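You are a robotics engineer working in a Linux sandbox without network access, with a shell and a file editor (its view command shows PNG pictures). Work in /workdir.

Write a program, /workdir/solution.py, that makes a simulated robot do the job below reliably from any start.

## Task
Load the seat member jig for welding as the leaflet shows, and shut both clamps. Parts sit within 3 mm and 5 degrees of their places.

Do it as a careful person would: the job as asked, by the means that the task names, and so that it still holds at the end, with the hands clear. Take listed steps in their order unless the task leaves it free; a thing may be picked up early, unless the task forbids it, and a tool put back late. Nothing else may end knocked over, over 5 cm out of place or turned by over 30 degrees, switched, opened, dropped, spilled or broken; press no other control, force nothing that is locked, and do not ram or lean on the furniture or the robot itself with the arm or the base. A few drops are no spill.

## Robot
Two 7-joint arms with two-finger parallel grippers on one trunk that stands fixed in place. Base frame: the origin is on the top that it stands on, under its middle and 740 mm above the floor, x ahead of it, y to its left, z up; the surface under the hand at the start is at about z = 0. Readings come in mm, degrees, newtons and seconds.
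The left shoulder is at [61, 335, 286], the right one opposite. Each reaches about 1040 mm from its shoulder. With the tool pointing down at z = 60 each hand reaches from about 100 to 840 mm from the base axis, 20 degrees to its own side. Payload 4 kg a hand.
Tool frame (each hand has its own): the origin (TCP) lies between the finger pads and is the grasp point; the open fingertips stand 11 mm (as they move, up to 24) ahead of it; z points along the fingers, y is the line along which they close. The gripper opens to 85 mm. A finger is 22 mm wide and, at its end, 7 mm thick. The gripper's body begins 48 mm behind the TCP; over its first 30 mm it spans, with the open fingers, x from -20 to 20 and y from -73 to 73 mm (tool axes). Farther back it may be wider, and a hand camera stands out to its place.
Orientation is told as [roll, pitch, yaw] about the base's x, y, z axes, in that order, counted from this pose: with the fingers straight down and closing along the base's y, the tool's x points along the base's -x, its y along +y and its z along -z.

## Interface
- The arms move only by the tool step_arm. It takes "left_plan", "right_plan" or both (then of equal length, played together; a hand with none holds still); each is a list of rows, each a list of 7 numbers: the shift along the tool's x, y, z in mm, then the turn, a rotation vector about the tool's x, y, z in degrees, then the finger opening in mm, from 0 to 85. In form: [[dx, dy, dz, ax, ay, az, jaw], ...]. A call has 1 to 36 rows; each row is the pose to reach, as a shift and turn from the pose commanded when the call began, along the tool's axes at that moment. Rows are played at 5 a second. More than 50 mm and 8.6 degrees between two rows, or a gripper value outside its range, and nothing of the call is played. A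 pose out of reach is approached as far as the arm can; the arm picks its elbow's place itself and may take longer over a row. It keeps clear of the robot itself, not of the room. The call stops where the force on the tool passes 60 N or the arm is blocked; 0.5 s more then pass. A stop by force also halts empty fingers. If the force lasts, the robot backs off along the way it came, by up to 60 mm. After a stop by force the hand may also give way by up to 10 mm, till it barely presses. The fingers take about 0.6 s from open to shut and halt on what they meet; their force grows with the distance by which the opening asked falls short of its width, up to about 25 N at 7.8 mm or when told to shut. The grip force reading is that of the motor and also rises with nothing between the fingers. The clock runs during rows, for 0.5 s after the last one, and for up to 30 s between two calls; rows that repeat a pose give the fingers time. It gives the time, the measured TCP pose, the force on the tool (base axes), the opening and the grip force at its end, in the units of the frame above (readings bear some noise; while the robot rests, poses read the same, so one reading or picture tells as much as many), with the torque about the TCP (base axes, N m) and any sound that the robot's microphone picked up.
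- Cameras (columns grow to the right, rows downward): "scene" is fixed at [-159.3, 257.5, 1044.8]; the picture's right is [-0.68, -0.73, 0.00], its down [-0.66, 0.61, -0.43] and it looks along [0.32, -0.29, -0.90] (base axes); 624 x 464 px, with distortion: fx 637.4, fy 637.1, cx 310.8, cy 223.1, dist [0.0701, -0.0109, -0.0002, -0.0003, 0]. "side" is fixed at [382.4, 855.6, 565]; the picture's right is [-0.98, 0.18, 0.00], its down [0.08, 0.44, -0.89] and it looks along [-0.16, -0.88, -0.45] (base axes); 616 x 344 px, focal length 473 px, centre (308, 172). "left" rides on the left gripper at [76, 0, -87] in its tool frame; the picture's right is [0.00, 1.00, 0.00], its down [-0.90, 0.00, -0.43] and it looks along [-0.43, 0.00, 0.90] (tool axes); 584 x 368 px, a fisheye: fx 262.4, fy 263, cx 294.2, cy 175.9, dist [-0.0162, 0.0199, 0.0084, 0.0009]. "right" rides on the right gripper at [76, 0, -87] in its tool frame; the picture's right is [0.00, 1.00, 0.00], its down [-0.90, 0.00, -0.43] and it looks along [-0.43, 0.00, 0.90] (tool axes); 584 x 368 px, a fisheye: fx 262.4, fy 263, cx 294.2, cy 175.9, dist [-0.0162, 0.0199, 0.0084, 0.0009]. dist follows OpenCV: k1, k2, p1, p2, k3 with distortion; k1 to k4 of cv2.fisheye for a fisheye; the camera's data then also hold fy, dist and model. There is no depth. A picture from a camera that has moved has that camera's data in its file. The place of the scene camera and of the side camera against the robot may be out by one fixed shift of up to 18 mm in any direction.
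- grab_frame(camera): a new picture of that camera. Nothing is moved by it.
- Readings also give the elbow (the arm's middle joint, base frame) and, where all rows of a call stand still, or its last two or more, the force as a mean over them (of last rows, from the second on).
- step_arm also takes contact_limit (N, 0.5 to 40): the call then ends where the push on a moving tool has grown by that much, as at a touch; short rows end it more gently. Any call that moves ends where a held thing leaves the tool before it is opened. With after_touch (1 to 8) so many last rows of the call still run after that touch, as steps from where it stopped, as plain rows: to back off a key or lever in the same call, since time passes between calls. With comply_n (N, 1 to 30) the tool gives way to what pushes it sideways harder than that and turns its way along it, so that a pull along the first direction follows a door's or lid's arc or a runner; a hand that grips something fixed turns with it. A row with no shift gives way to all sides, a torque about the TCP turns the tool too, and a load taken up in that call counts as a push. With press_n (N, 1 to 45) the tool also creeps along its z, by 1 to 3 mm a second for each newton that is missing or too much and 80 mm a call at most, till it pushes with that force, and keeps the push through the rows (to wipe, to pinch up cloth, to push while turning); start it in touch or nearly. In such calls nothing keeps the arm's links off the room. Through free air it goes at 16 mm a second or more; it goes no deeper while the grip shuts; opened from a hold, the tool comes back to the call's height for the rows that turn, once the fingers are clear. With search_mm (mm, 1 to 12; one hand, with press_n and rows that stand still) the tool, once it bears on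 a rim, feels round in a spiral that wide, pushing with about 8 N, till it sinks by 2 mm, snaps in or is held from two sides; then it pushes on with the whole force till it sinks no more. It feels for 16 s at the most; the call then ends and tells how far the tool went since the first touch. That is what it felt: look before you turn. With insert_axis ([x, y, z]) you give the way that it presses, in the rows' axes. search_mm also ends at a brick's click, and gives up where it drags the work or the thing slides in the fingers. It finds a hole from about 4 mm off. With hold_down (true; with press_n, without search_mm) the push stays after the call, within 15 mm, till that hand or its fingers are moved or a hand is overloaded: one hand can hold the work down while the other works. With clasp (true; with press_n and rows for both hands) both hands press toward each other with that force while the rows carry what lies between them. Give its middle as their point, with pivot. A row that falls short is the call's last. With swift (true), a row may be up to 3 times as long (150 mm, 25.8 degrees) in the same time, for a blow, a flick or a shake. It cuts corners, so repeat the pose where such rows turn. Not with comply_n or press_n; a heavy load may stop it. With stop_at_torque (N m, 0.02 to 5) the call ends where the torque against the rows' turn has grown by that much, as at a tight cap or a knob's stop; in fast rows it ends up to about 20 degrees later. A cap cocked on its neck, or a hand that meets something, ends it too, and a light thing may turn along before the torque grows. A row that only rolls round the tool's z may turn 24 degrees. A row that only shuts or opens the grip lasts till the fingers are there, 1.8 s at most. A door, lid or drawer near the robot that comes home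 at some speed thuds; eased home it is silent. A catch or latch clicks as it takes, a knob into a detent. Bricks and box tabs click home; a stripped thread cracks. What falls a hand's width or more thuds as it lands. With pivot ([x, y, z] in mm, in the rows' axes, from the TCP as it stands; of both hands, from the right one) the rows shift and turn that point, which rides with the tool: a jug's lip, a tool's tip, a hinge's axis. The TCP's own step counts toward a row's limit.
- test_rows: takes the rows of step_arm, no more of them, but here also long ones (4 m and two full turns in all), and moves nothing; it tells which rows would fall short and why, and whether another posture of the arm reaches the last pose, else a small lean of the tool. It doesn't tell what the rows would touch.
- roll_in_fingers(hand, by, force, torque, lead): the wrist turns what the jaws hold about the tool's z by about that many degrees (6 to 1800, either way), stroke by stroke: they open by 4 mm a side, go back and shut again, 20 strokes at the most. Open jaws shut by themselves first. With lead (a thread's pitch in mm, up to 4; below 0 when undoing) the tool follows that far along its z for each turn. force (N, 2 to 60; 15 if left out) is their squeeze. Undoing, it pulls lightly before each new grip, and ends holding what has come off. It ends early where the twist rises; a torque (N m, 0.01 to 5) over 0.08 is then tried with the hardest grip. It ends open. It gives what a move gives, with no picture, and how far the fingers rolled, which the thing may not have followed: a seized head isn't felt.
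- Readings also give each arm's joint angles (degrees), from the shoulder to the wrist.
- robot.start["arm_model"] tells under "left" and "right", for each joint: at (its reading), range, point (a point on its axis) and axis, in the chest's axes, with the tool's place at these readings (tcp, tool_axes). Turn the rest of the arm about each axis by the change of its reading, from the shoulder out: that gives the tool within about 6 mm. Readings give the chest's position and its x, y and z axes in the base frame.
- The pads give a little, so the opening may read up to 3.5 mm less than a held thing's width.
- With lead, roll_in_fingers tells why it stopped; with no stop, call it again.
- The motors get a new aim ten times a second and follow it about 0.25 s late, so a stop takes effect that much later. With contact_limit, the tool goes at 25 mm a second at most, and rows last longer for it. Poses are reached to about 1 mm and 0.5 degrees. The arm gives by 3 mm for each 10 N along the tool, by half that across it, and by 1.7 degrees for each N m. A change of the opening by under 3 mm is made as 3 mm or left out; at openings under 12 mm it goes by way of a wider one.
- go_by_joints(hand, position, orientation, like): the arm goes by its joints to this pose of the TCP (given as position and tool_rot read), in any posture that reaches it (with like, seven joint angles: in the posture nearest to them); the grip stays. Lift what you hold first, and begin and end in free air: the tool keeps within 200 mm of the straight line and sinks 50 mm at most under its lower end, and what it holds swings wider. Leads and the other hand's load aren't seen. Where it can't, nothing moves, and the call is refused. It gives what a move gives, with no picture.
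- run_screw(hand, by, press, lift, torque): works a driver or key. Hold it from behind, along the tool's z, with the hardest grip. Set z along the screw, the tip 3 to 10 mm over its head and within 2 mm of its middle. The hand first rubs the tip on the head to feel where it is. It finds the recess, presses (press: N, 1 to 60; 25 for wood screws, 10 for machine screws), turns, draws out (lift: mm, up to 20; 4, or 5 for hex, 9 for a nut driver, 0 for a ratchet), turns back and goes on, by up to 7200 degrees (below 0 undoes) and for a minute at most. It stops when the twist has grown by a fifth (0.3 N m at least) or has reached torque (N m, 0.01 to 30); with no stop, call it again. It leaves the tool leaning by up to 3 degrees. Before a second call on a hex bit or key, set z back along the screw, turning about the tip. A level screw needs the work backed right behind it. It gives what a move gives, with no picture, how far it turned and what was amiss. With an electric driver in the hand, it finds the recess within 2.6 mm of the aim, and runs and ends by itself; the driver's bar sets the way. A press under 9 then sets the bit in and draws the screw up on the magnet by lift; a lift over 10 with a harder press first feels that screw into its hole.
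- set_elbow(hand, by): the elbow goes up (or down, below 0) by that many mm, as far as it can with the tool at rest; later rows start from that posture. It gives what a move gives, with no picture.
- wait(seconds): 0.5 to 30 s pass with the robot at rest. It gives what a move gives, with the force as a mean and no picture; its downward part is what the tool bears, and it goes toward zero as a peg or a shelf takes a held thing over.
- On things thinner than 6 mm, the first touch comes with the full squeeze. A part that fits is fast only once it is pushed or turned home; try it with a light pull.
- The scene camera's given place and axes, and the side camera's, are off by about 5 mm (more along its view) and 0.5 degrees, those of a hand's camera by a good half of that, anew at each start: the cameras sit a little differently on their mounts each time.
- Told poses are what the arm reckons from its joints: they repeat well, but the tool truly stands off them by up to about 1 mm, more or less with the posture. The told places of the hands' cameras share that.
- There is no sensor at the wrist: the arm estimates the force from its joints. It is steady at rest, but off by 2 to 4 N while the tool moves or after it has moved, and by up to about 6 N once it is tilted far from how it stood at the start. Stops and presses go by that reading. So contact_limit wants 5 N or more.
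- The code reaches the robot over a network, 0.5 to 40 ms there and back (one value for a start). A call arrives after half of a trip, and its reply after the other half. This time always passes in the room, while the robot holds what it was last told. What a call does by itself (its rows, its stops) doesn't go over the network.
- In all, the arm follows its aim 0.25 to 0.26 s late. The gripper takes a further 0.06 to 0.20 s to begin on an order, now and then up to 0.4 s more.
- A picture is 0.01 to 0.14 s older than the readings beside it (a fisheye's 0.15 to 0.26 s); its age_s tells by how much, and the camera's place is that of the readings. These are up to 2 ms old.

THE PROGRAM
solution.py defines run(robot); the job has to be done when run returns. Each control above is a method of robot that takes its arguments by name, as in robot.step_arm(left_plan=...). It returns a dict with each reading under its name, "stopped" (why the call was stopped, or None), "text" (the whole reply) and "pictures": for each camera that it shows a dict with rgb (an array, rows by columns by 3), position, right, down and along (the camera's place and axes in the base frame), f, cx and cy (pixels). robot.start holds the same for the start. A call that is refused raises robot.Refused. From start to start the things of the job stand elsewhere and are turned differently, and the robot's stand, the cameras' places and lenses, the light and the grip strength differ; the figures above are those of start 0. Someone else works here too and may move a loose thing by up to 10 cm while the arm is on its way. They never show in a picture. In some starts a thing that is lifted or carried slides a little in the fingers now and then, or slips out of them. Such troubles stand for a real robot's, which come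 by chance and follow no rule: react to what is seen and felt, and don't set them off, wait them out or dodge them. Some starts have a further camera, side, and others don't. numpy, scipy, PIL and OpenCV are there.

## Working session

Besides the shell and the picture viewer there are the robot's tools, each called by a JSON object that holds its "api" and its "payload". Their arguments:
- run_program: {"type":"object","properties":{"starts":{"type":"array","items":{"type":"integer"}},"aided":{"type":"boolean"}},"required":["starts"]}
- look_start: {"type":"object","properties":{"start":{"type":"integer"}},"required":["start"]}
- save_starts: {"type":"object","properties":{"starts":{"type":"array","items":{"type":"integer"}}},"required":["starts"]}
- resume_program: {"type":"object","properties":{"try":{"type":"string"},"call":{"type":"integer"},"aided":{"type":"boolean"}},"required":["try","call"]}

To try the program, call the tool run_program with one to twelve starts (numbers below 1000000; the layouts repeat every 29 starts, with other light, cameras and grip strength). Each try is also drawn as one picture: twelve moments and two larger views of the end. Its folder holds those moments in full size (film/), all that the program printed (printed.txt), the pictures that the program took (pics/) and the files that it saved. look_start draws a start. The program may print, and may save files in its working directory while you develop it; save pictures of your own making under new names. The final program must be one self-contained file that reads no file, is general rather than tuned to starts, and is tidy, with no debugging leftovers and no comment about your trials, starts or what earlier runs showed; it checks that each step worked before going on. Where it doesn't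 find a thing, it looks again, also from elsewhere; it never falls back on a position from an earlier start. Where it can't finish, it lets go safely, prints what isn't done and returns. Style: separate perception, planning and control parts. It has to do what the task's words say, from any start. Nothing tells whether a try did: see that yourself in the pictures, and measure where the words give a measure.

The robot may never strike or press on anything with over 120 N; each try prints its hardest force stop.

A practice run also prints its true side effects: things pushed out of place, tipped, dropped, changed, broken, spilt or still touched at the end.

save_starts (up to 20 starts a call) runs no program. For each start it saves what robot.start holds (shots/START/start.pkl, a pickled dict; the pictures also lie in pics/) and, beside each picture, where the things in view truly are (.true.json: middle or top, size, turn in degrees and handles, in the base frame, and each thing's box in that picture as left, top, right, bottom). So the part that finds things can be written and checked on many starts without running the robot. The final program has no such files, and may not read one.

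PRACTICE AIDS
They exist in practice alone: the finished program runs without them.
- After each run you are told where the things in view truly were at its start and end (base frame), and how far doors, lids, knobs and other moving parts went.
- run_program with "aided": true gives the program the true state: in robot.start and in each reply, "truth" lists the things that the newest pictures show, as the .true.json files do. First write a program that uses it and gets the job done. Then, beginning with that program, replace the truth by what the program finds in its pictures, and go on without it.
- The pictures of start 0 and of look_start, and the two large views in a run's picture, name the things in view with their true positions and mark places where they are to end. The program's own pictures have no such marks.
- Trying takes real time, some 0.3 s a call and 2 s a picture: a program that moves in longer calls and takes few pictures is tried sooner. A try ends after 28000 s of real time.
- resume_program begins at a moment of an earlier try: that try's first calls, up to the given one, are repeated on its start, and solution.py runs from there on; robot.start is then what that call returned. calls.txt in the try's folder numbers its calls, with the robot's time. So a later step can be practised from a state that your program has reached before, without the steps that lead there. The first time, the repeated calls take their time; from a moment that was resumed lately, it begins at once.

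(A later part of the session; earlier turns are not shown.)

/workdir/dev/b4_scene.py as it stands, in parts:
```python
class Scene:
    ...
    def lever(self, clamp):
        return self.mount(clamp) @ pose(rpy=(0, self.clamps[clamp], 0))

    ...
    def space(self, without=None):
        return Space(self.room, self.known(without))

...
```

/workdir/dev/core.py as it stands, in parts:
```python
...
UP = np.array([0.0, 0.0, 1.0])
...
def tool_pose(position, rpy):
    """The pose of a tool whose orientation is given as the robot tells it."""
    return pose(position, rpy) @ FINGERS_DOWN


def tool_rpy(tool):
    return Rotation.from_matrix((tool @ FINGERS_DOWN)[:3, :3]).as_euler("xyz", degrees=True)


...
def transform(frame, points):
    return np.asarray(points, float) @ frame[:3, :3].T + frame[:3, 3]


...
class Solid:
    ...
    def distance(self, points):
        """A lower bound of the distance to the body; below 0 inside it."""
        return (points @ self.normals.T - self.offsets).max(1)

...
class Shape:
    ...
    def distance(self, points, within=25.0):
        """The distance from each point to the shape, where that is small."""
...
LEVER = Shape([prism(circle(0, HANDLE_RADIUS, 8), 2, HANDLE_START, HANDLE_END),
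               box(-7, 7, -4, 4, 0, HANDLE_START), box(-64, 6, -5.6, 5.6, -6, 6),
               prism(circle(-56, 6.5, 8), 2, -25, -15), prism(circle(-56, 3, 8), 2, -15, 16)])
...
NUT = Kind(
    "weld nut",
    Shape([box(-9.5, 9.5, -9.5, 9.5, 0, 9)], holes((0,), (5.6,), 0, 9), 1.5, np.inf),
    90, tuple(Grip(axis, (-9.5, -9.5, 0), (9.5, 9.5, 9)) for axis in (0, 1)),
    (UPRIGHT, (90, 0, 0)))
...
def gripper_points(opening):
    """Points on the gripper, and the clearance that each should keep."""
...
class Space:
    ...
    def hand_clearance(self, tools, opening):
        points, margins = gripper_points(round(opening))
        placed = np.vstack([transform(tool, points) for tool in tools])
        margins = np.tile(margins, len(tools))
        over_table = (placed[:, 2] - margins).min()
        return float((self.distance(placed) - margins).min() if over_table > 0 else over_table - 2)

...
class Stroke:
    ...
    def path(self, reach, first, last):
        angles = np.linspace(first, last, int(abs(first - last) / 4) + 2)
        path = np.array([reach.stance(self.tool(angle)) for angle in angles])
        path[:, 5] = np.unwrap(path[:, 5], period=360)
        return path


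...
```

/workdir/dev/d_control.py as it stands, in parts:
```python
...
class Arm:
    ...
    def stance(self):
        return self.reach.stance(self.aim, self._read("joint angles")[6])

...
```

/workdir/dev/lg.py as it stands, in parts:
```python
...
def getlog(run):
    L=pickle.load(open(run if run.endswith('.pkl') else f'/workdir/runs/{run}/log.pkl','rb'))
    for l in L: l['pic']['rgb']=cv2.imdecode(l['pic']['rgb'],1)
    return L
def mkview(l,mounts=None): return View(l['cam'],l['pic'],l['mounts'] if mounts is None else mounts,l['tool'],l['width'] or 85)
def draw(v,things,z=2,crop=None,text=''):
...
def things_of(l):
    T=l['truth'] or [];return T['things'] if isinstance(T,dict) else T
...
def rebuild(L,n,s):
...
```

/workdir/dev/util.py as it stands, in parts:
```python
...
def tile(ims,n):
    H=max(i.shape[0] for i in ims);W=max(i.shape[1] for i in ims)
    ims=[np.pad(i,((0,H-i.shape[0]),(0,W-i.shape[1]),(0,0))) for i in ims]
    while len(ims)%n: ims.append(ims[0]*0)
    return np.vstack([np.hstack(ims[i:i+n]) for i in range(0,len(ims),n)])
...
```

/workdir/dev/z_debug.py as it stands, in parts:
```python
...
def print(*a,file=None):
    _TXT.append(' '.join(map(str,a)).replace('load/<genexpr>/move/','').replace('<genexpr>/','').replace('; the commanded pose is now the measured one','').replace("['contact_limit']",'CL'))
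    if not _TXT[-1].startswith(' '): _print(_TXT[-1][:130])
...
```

{"api": "run_program", "payload": {"starts": [0,2,19,20,21,22,23,24,25,26,27,28], "aided": true}}

```text
start 0: the program ran to its end; ended at 164 s after 108 calls; force stops 0; side effects: none; picture: runs/014_start0/film.png
truly, at the start (base frame, mm): pressed channel middle [169.0, 20.0, 8.0], turned -89.0 degrees; dark angle bracket middle [269.0, 265.0, 21.0], turned -87.0 degrees; gold bridge bracket middle [76.0, -158.0, 13.0], turned -73.0 degrees; large weld nut middle [293.0, 199.0, 5.0], turned 75.0 degrees; large weld nut middle [133.0, 249.0, 5.0], turned 32.0 degrees; leaflet middle [464.0, 590.0, 133.0], turned -90.0 degrees; leaflet middle [495.0, 5.0, 133.0], turned -91.0 degrees; red hold-down clamp middle [285.0, 160.0, 74.0], turned to 95.0 degrees (shut 0.0, open 95.0); yellow hold-down clamp middle [285.0, -259.0, 75.0], turned to 95.0 degrees (shut 0.0, open 95.0); red scrap tray middle [205.0, 440.0, 14.0], turned -90.0 degrees
truly, at the end (base frame, mm): pressed channel middle [285.0, -50.0, 44.0], turned -90.0 degrees; dark angle bracket middle [269.0, 265.0, 21.0], turned -87.0 degrees; gold bridge bracket middle [76.0, -158.0, 13.0], turned -73.0 degrees; large weld nut middle [293.0, 199.0, 5.0], turned 75.0 degrees; large weld nut middle [285.0, -14.0, 43.0], turned 0.0 degrees; red hold-down clamp middle [285.0, 160.0, 74.0], turned to 95.0 degrees (shut 0.0, open 95.0); leaflet middle [495.0, 5.0, 133.0], turned -91.0 degrees; yellow hold-down clamp middle [285.0, -259.0, 75.0], turned to 95.0 degrees (shut 0.0, open 95.0); leaflet middle [464.0, 590.0, 133.0], turned -90.0 degrees; red scrap tray middle [205.0, 440.0, 14.0], turned -90.0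 degrees
truly, parts that move: red hold-down clamp turns from 0 (shut) to 95 (open) degrees: 95 at the start, 95 to 95 on the way, 95 at the end; yellow hold-down clamp turns from 0 (shut) to 95 (open) degrees: 95 at the start, 95 to 95 on the way, 95 at the end
the second weld nut couldn't be loaded
Not done: loading the second weld nut, loading the angle bracket, loading the bridge bracket, shutting the red clamp, shutting the
cpu 29

start 2: the program ran to its end; ended at 397 s after 252 calls; force stops 0; side effects: none; picture: runs/014_start2/film.png
truly, at the start (base frame, mm): pressed channel middle [572.0, 322.0, 8.0], turned 63.0 degrees; dark angle bracket middle [290.0, 172.0, 21.0], turned 141.0 degrees; gold bridge bracket middle [671.0, 604.0, 13.0], turned -159.0 degrees; large weld nut middle [424.0, 210.0, 5.0], turned -6.0 degrees; large weld nut middle [393.0, 161.0, 5.0], turned -34.0 degrees; leaflet middle [320.0, 582.0, 133.0], turned 49.0 degrees; red hold-down clamp middle [287.0, 265.0, 74.0], turned to 95.0 degrees (shut 0.0, open 95.0); copper crown middle [194.0, -110.0, 11.0], turned 45.0 degrees; yellow hold-down clamp middle [583.0, 561.0, 75.0], turned to 95.0 degrees (shut 0.0, open 95.0); red scrap tray middle [145.0, 11.0, 14.0], turned 45.0 degrees; burnt pin middle [100.0, -196.0, 35.0], turned 45.0 degrees
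truly, at the end (base frame, mm): pressed channel middle [435.0, 414.0, 44.0], turned 45.0 degrees; dark angle bracket middle [366.0, 344.0, 60.0], turned 45.0 degrees; gold bridge bracket middle [485.0, 465.0, 51.0], turned -135.0 degrees; large weld nut middle [436.0, 415.0, 43.0], turned 45.0 degrees; large weld nut middle [409.0, 388.0, 43.0], turned 45.0 degrees; yellow hold-down clamp middle [548.0, 526.0, 102.0], turned to 0.1 degrees (shut 0.0, open 95.0); red hold-down clamp middle [321.0, 300.0, 103.0], turned to 0.2 degrees (shut 0.0, open 95.0); leaflet middle [320.0, 582.0, 133.0], turned 49.0 degrees
truly, parts that move: red hold-down clamp turns from 0 (shut) to 95 (open) degrees: 95 at the start, 0.2 to 95 on the way, 0.2 at the end; yellow hold-down clamp turns from 0 (shut) to 95 (open) degrees: 95 at the start, 0.1 to 95 on the way, 0.1 at the end
the channel is no longer where it was
The jig is loaded and both clamps are shut.
cpu 39

start 19: the program ran to its end; ended at 418 s after 263 calls; force stops 0; side effects: none; picture: runs/014_start19/film.png
truly, at the start (base frame, mm): pressed channel middle [120.0, -47.0, 8.0], turned -95.0 degrees; dark angle bracket middle [332.0, 280.0, 21.0], turned 35.0 degrees; gold bridge bracket middle [191.0, -300.0, 13.0], turned 152.0 degrees; large weld nut middle [39.0, 205.0, 5.0], turned 21.0 degrees; large weld nut middle [45.0, 162.0, 5.0], turned 51.0 degrees; leaflet middle [481.0, -66.0, 133.0], turned -85.0 degrees; yellow hold-down clamp middle [285.0, -209.0, 75.0], turned to 95.0 degrees (shut 0.0, open 95.0); leaflet middle [464.0, 640.0, 133.0], turned -90.0 degrees; red hold-down clamp middle [285.0, 210.0, 74.0], turned to 95.0 degrees (shut 0.0, open 95.0)
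truly, at the end (base frame, mm): pressed channel middle [285.0, 0.0, 44.0], turned -90.0 degrees; dark angle bracket middle [286.0, 98.0, 60.0], turned -89.0 degrees; gold bridge bracket middle [285.0, -72.0, 51.0], turned 90.0 degrees; large weld nut middle [285.0, -2.0, 43.0], turned 0.0 degrees; large weld nut middle [285.0, 36.0, 43.0], turned 90.0 degrees; yellow hold-down clamp middle [285.0, -160.0, 102.0], turned to 0.2 degrees (shut 0.0, open 95.0); red hold-down clamp middle [285.0, 161.0, 103.0], turned to 0.1 degrees (shut 0.0, open 95.0); leaflet middle [481.0, -66.0, 133.0], turned -85.0 degrees
truly, parts that move: yellow hold-down clamp turns from 0 (shut) to 95 (open) degrees: 95 at the start, 0.2 to 95 on the way, 0.2 at the end; red hold-down clamp turns from 0 (shut) to 95 (open) degrees: 95 at the start, 0.1 to 95 on the way, 0.1 at the end
the bridge bracket is no longer where it was
the last look couldn't confirm the second weld nut
the last look couldn't confirm the angle bracket
The jig is loaded and both clamps are shut.
cpu 33

start 20: the program ran to its end; ended at 303 s after 208 calls; force stops 0; side effects: none; picture: runs/014_start20/film.png
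truly, at the start (base frame, mm): pressed channel middle [543.0, 273.0, 8.0], turned 14.0 degrees; dark angle bracket middle [417.0, 111.0, 21.0], turned -49.0 degrees; gold bridge bracket middle [645.0, 508.0, 13.0], turned -88.0 degrees; large weld nut middle [184.0, 212.0, 5.0], turned -66.0 degrees; large weld nut middle [280.0, 96.0, 5.0], turned -44.0 degrees; yellow hold-down clamp middle [583.0, 561.0, 75.0], turned to 95.0 degrees (shut 0.0, open 95.0); leaflet middle [369.0, 642.0, 133.0], turned 43.0 degrees; red hold-down clamp middle [287.0, 265.0, 74.0], turned to 95.0 degrees (shut 0.0, open 95.0); red scrap tray middle [145.0, 11.0, 14.0], turned 45.0 degrees; copper crown middle [194.0, -110.0, 11.0], turned 45.0 degrees
truly, at the end (base frame, mm): 
truly, parts that move: yellow hold-down clamp turns from 0 (shut) to 95 (open) degrees: 95 at the start, 95 to 95 on the way, 95 at the end; red hold-down clamp turns from 0 (shut) to 95 (open) degrees: 95 at the start, 95 to 95 on the way, 95 at the end
the left hand was stopped on its way: stopped in row 8 (left hand): the held thing left the tool
the fingers didn't get hold of the angle bracket
the left hand was stopped on its way: stopped in row 8 (left hand): the held thing left the tool
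the bridge bracket couldn't be loaded
Not done: loading the bridge bracket, shutting the red clamp, shutting the yellow clamp
cpu 44

start 21: the program ran to its end; ended at 470 s after 280 calls; force stops 0; side effects: none; picture: runs/014_start21/film.png
truly, at the start (base frame, mm): pressed channel middle [79.0, -223.0, 8.0], turned 179.0 degrees; dark angle bracket middle [72.0, 96.0, 21.0], turned 91.0 degrees; gold bridge bracket middle [143.0, -52.0, 13.0], turned 58.0 degrees; large weld nut middle [253.0, 139.0, 5.0], turned 43.0 degrees; large weld nut middle [180.0, 225.0, 5.0], turned -160.0 degrees; leaflet middle [479.0, -200.0, 133.0], turned -95.0 degrees; yellow hold-down clamp middle [285.0, -309.0, 75.0], turned to 95.0 degrees (shut 0.0, open 95.0); red hold-down clamp middle [285.0, 110.0, 74.0], turned to 95.0 degrees (shut 0.0, open 95.0); leaflet middle [464.0, 540.0, 133.0], turned -90.0 degrees; red scrap tray middle [205.0, 390.0, 14.0], turned -90.0 degrees
truly, at the end (base frame, mm): pressed channel middle [285.0, -101.0, 44.0], turned -90.0 degrees; dark angle bracket middle [72.0, 96.0, 21.0], turned 91.0 degrees; gold bridge bracket middle [143.0, -52.0, 13.0], turned 58.0 degrees; large weld nut middle [253.0, 141.0, 5.0], turned 43.0 degrees; large weld nut middle [285.0, -64.0, 43.0], turned -180.0 degrees; red hold-down clamp middle [285.0, 110.0, 74.0], turned to 95.0 degrees (shut 0.0, open 95.0); red scrap tray middle [205.0, 390.0, 14.0], turned -90.0 degrees; copper crown middle [85.0, 440.0, 11.0], turned -90.0 degrees; leaflet middle [479.0, -200.0, 133.0], turned -95.0 degrees; leaflet middle [464.0, 540.0, 133.0], turned -90.0 degrees
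truly, parts that move: yellow hold-down clamp turns from 0 (shut) to 95 (open) degrees: 95 at the start, 95 to 95 on the way, 95 at the end; red hold-down clamp turns from 0 (shut) to 95 (open) degrees: 95 at the start, 95 to 95 on the way, 95 at the end
the fingers didn't get hold of the weld nut
the fingers didn't get hold of the weld nut
the fingers didn't get hold of the weld nut
the fingers didn't get hold of the weld nut
the fingers didn't get hold of the weld nut
the fingers didn't get hold of the weld nut
the fingers didn't get hold of the weld nut
the fingers didn't get hold of the weld nut
the second weld nut couldn't be loaded
Not done: loading the second weld nut, loading the angle bracket, loading the bridge bracket, shutting the red clamp, shutting the
cpu 80

start 22: the program ran to its end; ended at 375 s after 238 calls; force stops 0; side effects: none; picture: runs/014_start22/film.png
truly, at the start (base frame, mm): pressed channel middle [648.0, 317.0, 8.0], turned 117.0 degrees; dark angle bracket middle [526.0, 121.0, 21.0], turned -134.0 degrees; gold bridge bracket middle [672.0, 579.0, 13.0], turned 174.0 degrees; large weld nut middle [245.0, 59.0, 5.0], turned 72.0 degrees; large weld nut middle [480.0, 226.0, 5.0], turned -88.0 degrees; red hold-down clamp middle [287.0, 265.0, 74.0], turned to 95.0 degrees (shut 0.0, open 95.0); leaflet middle [300.0, 562.0, 133.0], turned 50.0 degrees; red scrap tray middle [145.0, 11.0, 14.0], turned 45.0 degrees; copper crown middle [194.0, -110.0, 11.0], turned 45.0 degrees; yellow hold-down clamp middle [583.0, 561.0, 75.0], turned to 95.0 degrees (shut 0.0, open 95.0); burnt pin middle [100.0, -196.0, 35.0], turned 45.0 degrees
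truly, at the end (base frame, mm): pressed channel middle [435.0, 414.0, 44.0], turned 45.0 degrees; dark angle bracket middle [365.0, 345.0, 60.0], turned 45.0 degrees; gold bridge bracket middle [486.0, 464.0, 51.0], turned 45.0 degrees; large weld nut middle [437.0, 415.0, 43.0], turned 45.0 degrees; large weld nut middle [410.0, 388.0, 43.0], turned -45.0 degrees; yellow hold-down clamp middle [548.0, 526.0, 102.0], turned to 0.2 degrees (shut 0.0, open 95.0); red hold-down clamp middle [321.0, 300.0, 103.0], turned to 0.2 degrees (shut 0.0, open 95.0); leaflet middle [300.0, 562.0, 133.0], turned 50.0 degrees
truly, parts that move: red hold-down clamp turns from 0 (shut) to 95 (open) degrees: 95 at the start, 0.2 to 95 on the way, 0.2 at the end; yellow hold-down clamp turns from 0 (shut) to 95 (open) degrees: 95 at the start, 0.2 to 95 on the way, 0.2 at the end
the left hand was stopped on its way: stopped in row 18 (left hand): the arm was blocked (hand on something outside)
The jig is loaded and both clamps are shut.
cpu 36

start 23: the program ran to its end; ended at 414 s after 257 calls; force stops 0; side effects: none; picture: runs/014_start23/film.png
truly, at the start (base frame, mm): pressed channel middle [573.0, 288.0, 8.0], turned -103.0 degrees; dark angle bracket middle [283.0, 137.0, 21.0], turned -51.0 degrees; gold bridge bracket middle [742.0, 473.0, 13.0], turned -12.0 degrees; large weld nut middle [418.0, 210.0, 5.0], turned -98.0 degrees; large weld nut middle [365.0, 53.0, 5.0], turned -67.0 degrees; leaflet middle [373.0, 636.0, 133.0], turned 48.0 degrees; yellow hold-down clamp middle [583.0, 561.0, 75.0], turned to 95.0 degrees (shut 0.0, open 95.0); red hold-down clamp middle [287.0, 265.0, 74.0], turned to 95.0 degrees (shut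 0.0, open 95.0); red scrap tray middle [145.0, 11.0, 14.0], turned 45.0 degrees; copper crown middle [194.0, -110.0, 11.0], turned 45.0 degrees
truly, at the end (base frame, mm): pressed channel middle [435.0, 414.0, 44.0], turned 45.0 degrees; dark angle bracket middle [366.0, 344.0, 60.0], turned 45.0 degrees; gold bridge bracket middle [486.0, 464.0, 51.0], turned 45.0 degrees; large weld nut middle [410.0, 388.0, 43.0], turned -136.0 degrees; large weld nut middle [436.0, 415.0, 43.0], turned -44.0 degrees; yellow hold-down clamp middle [548.0, 526.0, 102.0], turned to 0.1 degrees (shut 0.0, open 95.0); red hold-down clamp middle [321.0, 300.0, 103.0], turned to -0.0 degrees (shut 0.0, open 95.0); leaflet middle [373.0, 636.0, 133.0], turned 48.0 degrees
truly, parts that move: yellow hold-down clamp turns from 0 (shut) to 95 (open) degrees: 95 at the start, 0.1 to 95 on the way, 0.1 at the end; red hold-down clamp turns from 0 (shut) to 95 (open) degrees: 95 at the start, -0 to 95 on the way, -0 at the end
the left hand was stopped on its way: stopped in row 6 (left hand): the held thing left the tool
The jig is loaded and both clamps are shut.
cpu 47

start 24: the program ran to its end; ended at 441 s after 273 calls; force stops 0; side effects: none; picture: runs/014_start24/film.png
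truly, at the start (base frame, mm): pressed channel middle [158.0, -102.0, 8.0], turned -93.0 degrees; dark angle bracket middle [76.0, 99.0, 21.0], turned 158.0 degrees; gold bridge bracket middle [192.0, -393.0, 13.0], turned -114.0 degrees; large weld nut middle [336.0, 190.0, 5.0], turned -123.0 degrees; large weld nut middle [198.0, 263.0, 5.0], turned -104.0 degrees; leaflet middle [492.0, -81.0, 133.0], turned -95.0 degrees; red hold-down clamp middle [285.0, 110.0, 74.0], turned to 95.0 degrees (shut 0.0, open 95.0); yellow hold-down clamp middle [285.0, -309.0, 75.0], turned to 95.0 degrees (shut 0.0, open 95.0)
truly, at the end (base frame, mm): pressed channel middle [285.0, -100.0, 44.0], turned -90.0 degrees; dark angle bracket middle [284.0, -2.0, 60.0], turned -90.0 degrees; gold bridge bracket middle [286.0, -172.0, 51.0], turned -90.0 degrees; large weld nut middle [285.0, -64.0, 43.0], turned 4.0 degrees; large weld nut middle [285.0, -102.0, 43.0], turned 0.0 degrees; yellow hold-down clamp middle [285.0, -260.0, 102.0], turned to -0.0 degrees (shut 0.0, open 95.0); red hold-down clamp middle [285.0, 61.0, 103.0], turned to -0.0 degrees (shut 0.0, open 95.0); leaflet middle [492.0, -81.0, 133.0], turned -95.0 degrees; leaflet middle [464.0, 540.0, 133.0], turned -90.0 degrees; copper crown middle [85.0, 440.0, 11.0], turned -90.0 degrees; red scrap tray middle [205.0, 390.0, 14.0], turned -90.0 degrees
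truly, parts that move: red hold-down clamp turns from 0 (shut) to 95 (open) degrees: 95 at the start, -0 to 95 on the way, -0 at the end; yellow hold-down clamp turns from 0 (shut) to 95 (open) degrees: 95 at the start, -0 to 95 on the way, -0 at the end
the left hand was stopped on its way: stopped in row 8 (left hand): the held thing left the tool
The jig is loaded and both clamps are shut.
cpu 42

start 25: the program ran to its end; ended at 390 s after 250 calls; force stops 0; side effects: none; picture: runs/014_start25/film.png
truly, at the start (base frame, mm): pressed channel middle [554.0, 206.0, 8.0], turned 87.0 degrees; dark angle bracket middle [309.0, 174.0, 21.0], turned 175.0 degrees; gold bridge bracket middle [662.0, 599.0, 13.0], turned 118.0 degrees; large weld nut middle [433.0, 88.0, 5.0], turned -9.0 degrees; large weld nut middle [191.0, 244.0, 5.0], turned -117.0 degrees; leaflet middle [332.0, 607.0, 133.0], turned 41.0 degrees; red hold-down clamp middle [287.0, 265.0, 74.0], turned to 95.0 degrees (shut 0.0, open 95.0); copper crown middle [194.0, -110.0, 11.0], turned 45.0 degrees; yellow hold-down clamp middle [583.0, 561.0, 75.0], turned to 95.0 degrees (shut 0.0, open 95.0); red scrap tray middle [145.0, 11.0, 14.0], turned 45.0 degrees; burnt pin middle [100.0, -196.0, 35.0], turned 45.0 degrees
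truly, at the end (base frame, mm): pressed channel middle [435.0, 414.0, 44.0], turned 45.0 degrees; dark angle bracket middle [366.0, 345.0, 60.0], turned 45.0 degrees; gold bridge bracket middle [486.0, 464.0, 51.0], turned 45.0 degrees; large weld nut middle [410.0, 388.0, 43.0], turned 44.0 degrees; large weld nut middle [437.0, 415.0, 43.0], turned -136.0 degrees; yellow hold-down clamp middle [548.0, 526.0, 102.0], turned to 0.1 degrees (shut 0.0, open 95.0); red hold-down clamp middle [321.0, 300.0, 103.0], turned to -0.0 degrees (shut 0.0, open 95.0); leaflet middle [332.0, 607.0, 133.0], turned 41.0 degrees
truly, parts that move: red hold-down clamp turns from 0 (shut) to 95 (open) degrees: 95 at the start, -0 to 95 on the way, -0 at the end; yellow hold-down clamp turns from 0 (shut) to 95 (open) degrees: 95 at the start, 0.1 to 95 on the way, 0.1 at the end
the left hand was stopped on its way: stopped in row 10 (left hand): the held thing left the tool
The jig is loaded and both clamps are shut.
cpu 41

start 26: the program ran to its end; ended at 333 s after 217 calls; force stops 0; side effects: none; picture: runs/014_start26/film.png
truly, at the start (base frame, mm): pressed channel middle [603.0, 388.0, 8.0], turned 59.0 degrees; dark angle bracket middle [330.0, 90.0, 21.0], turned 64.0 degrees; gold bridge bracket middle [712.0, 537.0, 13.0], turned -52.0 degrees; large weld nut middle [500.0, 139.0, 5.0], turned 147.0 degrees; large weld nut middle [472.0, 228.0, 5.0], turned 123.0 degrees; red hold-down clamp middle [287.0, 265.0, 74.0], turned to 95.0 degrees (shut 0.0, open 95.0); yellow hold-down clamp middle [583.0, 561.0, 75.0], turned to 95.0 degrees (shut 0.0, open 95.0); leaflet middle [319.0, 614.0, 133.0], turned 44.0 degrees; red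 scrap tray middle [145.0, 11.0, 14.0], turned 45.0 degrees; copper crown middle [194.0, -110.0, 11.0], turned 45.0 degrees
truly, at the end (base frame, mm): pressed channel middle [435.0, 414.0, 44.0], turned 45.0 degrees; dark angle bracket middle [366.0, 344.0, 60.0], turned 45.0 degrees; gold bridge bracket middle [486.0, 465.0, 51.0], turned -135.0 degrees; large weld nut middle [409.0, 388.0, 43.0], turned 135.0 degrees; large weld nut middle [437.0, 415.0, 43.0], turned 135.0 degrees; yellow hold-down clamp middle [548.0, 526.0, 102.0], turned to -0.0 degrees (shut 0.0, open 95.0); red hold-down clamp middle [321.0, 300.0, 103.0], turned to 0.1 degrees (shut 0.0, open 95.0); leaflet middle [319.0, 614.0, 133.0], turned 44.0 degrees
truly, parts that move: red hold-down clamp turns from 0 (shut) to 95 (open) degrees: 95 at the start, 0.1 to 95 on the way, 0.1 at the end; yellow hold-down clamp turns from 0 (shut) to 95 (open) degrees: 95 at the start, -0 to 95 on the way, -0 at the end
The jig is loaded and both clamps are shut.
cpu 33

start 27: the program ran to its end; ended at 366 s after 234 calls; force stops 0; side effects: none; picture: runs/014_start27/film.png
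truly, at the start (base frame, mm): pressed channel middle [535.0, 200.0, 8.0], turned -172.0 degrees; dark angle bracket middle [687.0, 335.0, 21.0], turned 163.0 degrees; gold bridge bracket middle [700.0, 519.0, 13.0], turned 41.0 degrees; large weld nut middle [312.0, 130.0, 5.0], turned 157.0 degrees; large weld nut middle [277.0, 185.0, 5.0], turned 12.0 degrees; leaflet middle [349.0, 614.0, 133.0], turned 43.0 degrees; yellow hold-down clamp middle [583.0, 561.0, 75.0], turned to 95.0 degrees (shut 0.0, open 95.0); copper crown middle [194.0, -110.0, 11.0], turned 45.0 degrees; red hold-down clamp middle [287.0, 265.0, 74.0], turned to 95.0 degrees (shut 0.0, open 95.0); red scrap tray middle [145.0, 11.0, 14.0], turned 45.0 degrees; burnt pin middle [100.0, -196.0, 35.0], turned 45.0 degrees
truly, at the end (base frame, mm): pressed channel middle [435.0, 413.0, 44.0], turned 45.0 degrees; dark angle bracket middle [366.0, 344.0, 60.0], turned 45.0 degrees; gold bridge bracket middle [486.0, 465.0, 51.0], turned 45.0 degrees; large weld nut middle [410.0, 388.0, 43.0], turned -135.0 degrees; large weld nut middle [437.0, 415.0, 43.0], turned 46.0 degrees; yellow hold-down clamp middle [548.0, 526.0, 102.0], turned to 0.2 degrees (shut 0.0, open 95.0); red hold-down clamp middle [321.0, 300.0, 103.0], turned to 0.0 degrees (shut 0.0, open 95.0); leaflet middle [349.0, 614.0, 133.0], turned 43.0 degrees
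truly, parts that move: yellow hold-down clamp turns from 0 (shut) to 95 (open) degrees: 95 at the start, 0.2 to 95 on the way, 0.2 at the end; red hold-down clamp turns from 0 (shut) to 95 (open) degrees: 95 at the start, -0 to 95 on the way, 0 at the end
The jig is loaded and both clamps are shut.
cpu 34

start 28: the program ran to its end; ended at 369 s after 268 calls; force stops 0; side effects: none; picture: runs/014_start28/film.png
truly, at the start (base frame, mm): pressed channel middle [158.0, 128.0, 8.0], turned -84.0 degrees; dark angle bracket middle [210.0, 360.0, 21.0], turned -154.0 degrees; gold bridge bracket middle [36.0, -151.0, 13.0], turned -92.0 degrees; large weld nut middle [305.0, 246.0, 5.0], turned 59.0 degrees; large weld nut middle [249.0, 243.0, 5.0], turned -171.0 degrees; leaflet middle [482.0, -44.0, 133.0], turned -93.0 degrees; red hold-down clamp middle [285.0, 210.0, 74.0], turned to 95.0 degrees (shut 0.0, open 95.0); leaflet middle [464.0, 640.0, 133.0], turned -90.0 degrees; yellow hold-down clamp middle [285.0, -209.0, 75.0], turned to 95.0 degrees (shut 0.0, open 95.0); red scrap tray middle [205.0, 490.0, 14.0], turned -90.0 degrees
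truly, at the end (base frame, mm): pressed channel middle [285.0, 0.0, 44.0], turned -90.0 degrees; dark angle bracket middle [210.0, 360.0, 21.0], turned -154.0 degrees; gold bridge bracket middle [36.0, -151.0, 13.0], turned -92.0 degrees; large weld nut middle [208.0, 10.0, 11.0], turned -114.0 degrees; large weld nut middle [285.0, 36.0, 43.0], turned 180.0 degrees; yellow hold-down clamp middle [285.0, -209.0, 75.0], turned to 95.0 degrees (shut 0.0, open 95.0); leaflet middle [482.0, -44.0, 133.0], turned -93.0 degrees; burnt pin middle [91.0, 668.0, 35.0], turned -90.0 degrees; white pin middle [91.0, 716.0, 35.0], turned -90.0 degrees; blue pin middle [91.0, 764.0, 35.0], turned -90.0 degrees; copper crown middle [85.0, 540.0, 11.0], turned -90.0 degrees; red scrap tray middle [205.0, 490.0, 14.0], turned -90.0 degrees; thin green pin middle [91.0, 812.0, 35.0], turned -90.0 degrees; leaflet middle [464.0, 640.0, 133.0], turned -90.0 degrees
truly, parts that move: red hold-down clamp turns from 0 (shut) to 95 (open) degrees: 95 at the start, 95 to 95 on the way, 95 at the end; yellow hold-down clamp turns from 0 (shut) to 95 (open) degrees: 95 at the start, 95 to 95 on the way, 95 at the end
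the weld nut is no longer where it was
the right hand was stopped on its way: stopped in row 10 (right hand): the held thing left the tool
the second weld nut couldn't be loaded
Not done: loading the second weld nut, loading the angle bracket, loading the bridge bracket, shutting the red clamp, shutting the
cpu 38
```

```bash
cd /workdir; echo == 20; awk '/confirm bridge/{f=1} f' runs/014_start20/debug.txt | cut -c1-200 | head -14; echo == 22; grep -B6 -A8 "was blocked" runs/014_start22/debug.txt | cut -c1-260 | head -20; echo == 21; sed -n '/seated weld/,$p' runs/014_start21/debug.txt | cut -c1-200 | head -14; echo == 24; grep "nut" runs/014_start24/debug.txt | cut -c1-170; echo; grep -c rub runs/014_*/debug.txt | tr '\n' ' '
```

```text
== 20
  #40 confirm bridge bracket [-0.6  0.5 -0.   0.  -0.  -0.2] 0.82
  t=281 do/take/line_to/_pl left CL [644.3 508.4  26. ] [  -0.1    0.1 -177.8] F [ 0.  -0.4  0.3] w 69.9 
  #41 gripped bridge bracket [-0.2  0.3  0.1  0.  -0.   0.1] true-est [ 0.7 -0.3  0.8] tilt 0 support 0.81
  t=292 do/deliver/go/travel/_pl left [] [518.1 437.  101.6] [ -0.2   0.5 144.4] F [ 0.2  0.5 -0.8] w 0.0 stopped in row 8 (left hand): the held thing left the tool
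the left hand was stopped on its way: stopped in row 8 (left hand): the held thing left the tool
  #42 seated bridge bracket 0.25 TRUE 
  #43 seated bridge bracket 0.36 TRUE 
  #43 loose: [('bridg', (180, 0, 0), [86.0, -142.0], 0.7)]
the bridge bracket couldn't be loaded
Not done: loading the bridge bracket, shutting the red clamp, shutting the yellow clamp
cpu 44
== 22
  #32 held angle bracket change [ 0.7 -0.  -3.1  0.  -0.   0.1] support 0.69 true-est [-0.6 -0.4 -3. ] tilt 1
  #33 held angle bracket change [-0.4  0.1  2.5 -0.2 -0.6 -0.2] support 0.71 true-est [-1.   0.2 -0.4] tilt 1
  t=210 do/deliver/lower/line_to/_pl left CL [386.7 362.3 118. ] [ -0.4  11.9 -45.3] F [-0.7  0.7 -0.5] w 3.1 
  t=213 do/deliver/lower/line_to/_pl left CL [386.9 362.3  89.5] [ -0.4  12.1 -45.2] F [ 0.1 -0.4  5.7] w 3.1 
  #34 held angle bracket change [ 1.7 -0.  -0.3  0.3 -3.9  0.5] support 0.72 true-est [-0.8  0.6 -1.2] tilt 1
  #35 seated angle bracket 0.75 TRUE true-est [-0.6  0.5  0.5] tilt 0
  t=225 do/approach/travel/_pl left [] [553.8 491.3 148.6] [   0.3  -13.3 -149. ] F [ 1.1  0.5 -0.8] w 73.2 stopped in row 18 (left hand): the arm was blocked (hand on something outside); the commanded pose is now the 
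the left hand was stopped on its way: stopped in row 18 (left hand): the arm was blocked (hand on something outside)
  #36 confirm bridge bracket [ 0.5  1.2 -0.  -0.   0.   0.2] 0.78
  t=235 do/take/line_to/_pl left CL [673.7 578.2  37.3] [  0.2  -5.8 174.2] F [-0.4 -0.1  1.4] w 73.2 
  #37 gripped bridge bracket [ 0.2  0.9  0.1  0.  -0.  -0.6] true-est [ 0.4 -0.2  0.6] tilt 0 support 0.73
  #38 held bridge bracket change [ 0.3  0.2 -0.   0.1 -0.9 -0.2] support 0.76 true-est [ 0.1 -0.8  0.1] tilt 0
  t=254 do/deliver/lower/line_to/_pl left CL [485.2 462.9 101.1] [ 0.4 -4.8 45. ] F [ 0.2  0.4 -1.1] w 50.9 
  t=257 do/deliver/lower/line_to/_pl left CL [485.4 463.   76.6] [ 0.3 -5.1 45. ] F [-0.5 -0.3  2.7] w 50.9 
  #39 held bridge bracket change [ 0.8  0.3 -1.2  0.  -3.8 -0.2] support 0.74 true-est [-0.6 -1.3 -1.8] tilt 0
  #40 seated bridge bracket 0.76 TRUE true-est [ 0.1 -0.8  0.1] tilt 0
== 21
  #24 seated weld nut 0.79 TRUE true-est [-0.1  0.2 -0.2] tilt 0
  #25 confirm weld nut [ 0.2  0.1 -0.   0.   0.   0.4] 0.8
  t=214 do/load/rearrange/move/take/line_to/_pl right CL [253.3 139.1  27.4] [ 0.1 -5.9 -3. ] F [ 1.7 -0.1 -0.4] w 38.4 
  #26 gripped weld nut NONE true-est [ 0.2 -0.1  0.5] tilt 0 support 0.3
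the fingers didn't get hold of the weld nut
  #27 seated weld nut 0.19 TRUE true-est [-0.1 38.2 -0.2] tilt 0
  #28 seated weld nut 0.14 TRUE true-est [-0.1 38.2 -0.2] tilt 0
  #28 loose: [('bridg', (0, 0, 0), [-49.0, -142.0], 0.71), ('angle', (0, 0, 0), [-196.0, -213.0], 0.75), ('weld ', (0, 0, 0), [-239.0, -33.0], 0.66)]
  #29 confirm weld nut [ 0.5 -0.3 -0.   0.   0.   0.6] 0.84
  t=250 do/load/rearrange/move/take/line_to/_pl right CL [254.  139.2  27. ] [-0.1 -6.3 -2.7] F [ 0.8  0.4 -0.9] w 38.4 
  #30 gripped weld nut NONE true-est [0.4 0.6 0.5] tilt 0 support 0.35
the fingers didn't get hold of the weld nut
  #31 seated weld nut 0.23 TRUE true-est [-0.1 38.2 -0.2] tilt 0
  #32 seated weld nut 0.18 TRUE true-est [-0.1 38.2 -0.2] tilt 0
== 24
  #24 confirm weld nut [-0.3 -1.2 -0.   0.   0.  -0. ] 0.45
  #25 gripped weld nut [-0.2 -0.1  0.  -0.   0.   0. ] true-est [-0.5  0.7  0.5] tilt 0 support 0.67
  #26 held weld nut change [ 0.3 -0.1  0.4  0.  -1.   0. ] support 0.71 true-est [-1.  -0.3  0.6] tilt 0
  #27 held weld nut change [ 0.2 -0.1  0.2  0.  -0.6 -0. ] support 0.76 true-est [-0.9 -0.7  0.9] tilt 1
  #28 seated weld nut 0.65 TRUE true-est [ 0.6 -0.5 -0.2] tilt 0
  #29 confirm weld nut [ 0.5  0.  -0.  -0.  -0.  -1.1] 0.59
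  #30 gripped weld nut [-0.1  0.4  0.1  0.   0.  -0. ] true-est [ 2.2 -1.3  0.4] tilt 0 support 0.6
  #31 held weld nut change [-0.2 -0.2 -0.2  0.   0.4 -0.1] support 0.78 true-est [-0.4  2.4  1.2] tilt 0
  #32 held weld nut change [ 0.  -0.1  0.1  0.   0.2 -0.1] support 0.7 true-est [-0.   1.3  0.2] tilt 1
  #33 seated weld nut 0.71 TRUE true-est [ 0.6 -0.5 -0.2] tilt 0
  #47 seated weld nut 0.63 TRUE true-est [ 0.6 -0.5 -0.2] tilt 0
  #47 seated weld nut 0.67 TRUE true-est [ 0.6 -0.5 -0.2] tilt 0

runs/014_start0/debug.txt:0 runs/014_start19/debug.txt:0 runs/014_start2/debug.txt:1 runs/014_start20/debug.txt:0 runs/014_start21/debug.txt:0 runs/014_start22/debug.txt:0 runs/014_start23/debug.txt:0 runs/014_start24/debug.txt:1 runs/014_start25/debug.txt:1 runs/014_start26/debug.txt:0 runs/014_start27/debug.txt:0 runs/014_start28/debug.txt:0 
```

```bash
cd /workdir && python - <<'EOF'
import sys;sys.path.insert(0,'dev')
from lg import *
L=getlog('014_start24')
for n in range(24,48):
    print(n,[(t['centre'][1],t['yaw'],t['tilt']) for t in things_of(L[n]) if 'nut' in t['name']],tool_rpy(L[n]['tool']).round(1),L[n]['width']) if n<36 or n>45 else 0
L=getlog('014_start22');sc,R=rebuild(L,35,22)
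T=tool_pose((553.8,491.3,148.6),(.3,-13.3,-149));print('clear',sc.space().hand_clearance([T],73),R['left'].stance(L[35]['tool']),R['left'].stance(L[36]['tool']))
pts,m=gripper_points(73);P=transform(T,pts);d=sc.space().distance(P);print(pts[d.argmin()],P[d.argmin()],d.min())
ims=[draw(mkview(L[n]),[(LEVER,sc.lever('yellow'))],3,(sc.lever('yellow')[:3,3]+30*UP,300,250)) for n in (36,38,40)]
L=getlog('014_start21')
ims+=[draw(mkview(L[n]),[(NUT.shape,L[n]['seen'])],5,(L[n]['seen'][:3,3],300,250)) for n in (25,26)]
L=getlog('014_start20');f=[f for k,f in L[44 if len(L)>44 else 43]['loose'] if 'bri' in k] 
ims.append(draw(mkview(L[43]),[],3,(transform(L[43]['jig'],(86,-142,10)),300,250)))
cv2.imwrite('pics/a.png',tile(ims,3))
EOF
```

```text
24 [(190.0, -123.0, 0), (263.0, -104.0, 0)] [   0.1    0.1 -122. ] 40.9
25 [(191.0, -123.0, 0), (263.0, -104.0, 0)] [   0.1    0.1 -122.5] 18.8
26 [(-64.0, 0.0, 0), (263.0, -104.0, 0)] [0.2 0.2 0.1] 18.8
27 [(-64.0, 0.0, 1), (263.0, -104.0, 0)] [0.2 0.6 0.1] 18.8
28 [(-64.0, 0.0, 0), (263.0, -104.0, 0)] [0.2 1.3 0.1] 26.4
29 [(-64.0, 0.0, 0), (263.0, -104.0, 0)] [  0.  -24.  168.4] 41.2
30 [(-64.0, 0.0, 0), (263.0, -102.0, 0)] [  0.  -24.  167.9] 18.8
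31 [(-64.0, 0.0, 0), (-99.0, 0.0, 0)] [  0.2 -24.  -89.9] 18.8
32 [(-64.0, 0.0, 0), (-102.0, 0.0, 1)] [  0.  -24.7 -89.8] 18.8
33 [(-64.0, 0.0, 0), (-102.0, 0.0, 0)] [  0.  -24.7 -89.8] 26.1
34 [(-64.0, 0.0, 0), (-102.0, 0.0, 0)] [   0.     0.  -111.2] 26.1
35 [(-64.0, 0.0, 0), (-102.0, 0.0, 0)] [   0.1    0.  -111.7] 2.6
46 [(-64.0, 4.0, 0), (-102.0, 0.0, 0)] [  0.3 -15.2 179.9] 42.2
47 [(-64.0, 4.0, 0), (-102.0, 0.0, 0)] [  -0.2    0.  -179.7] 42.2
clear 1.1742496624438559 [385.9 361.8 141.5  -0.4  12.  314.8] [680.8 577.7  93.    0.2  -5.9 174.2]
[ 11.  -36.5  15.3] [541.16 526.2  130.99] 2.174249662443856
```

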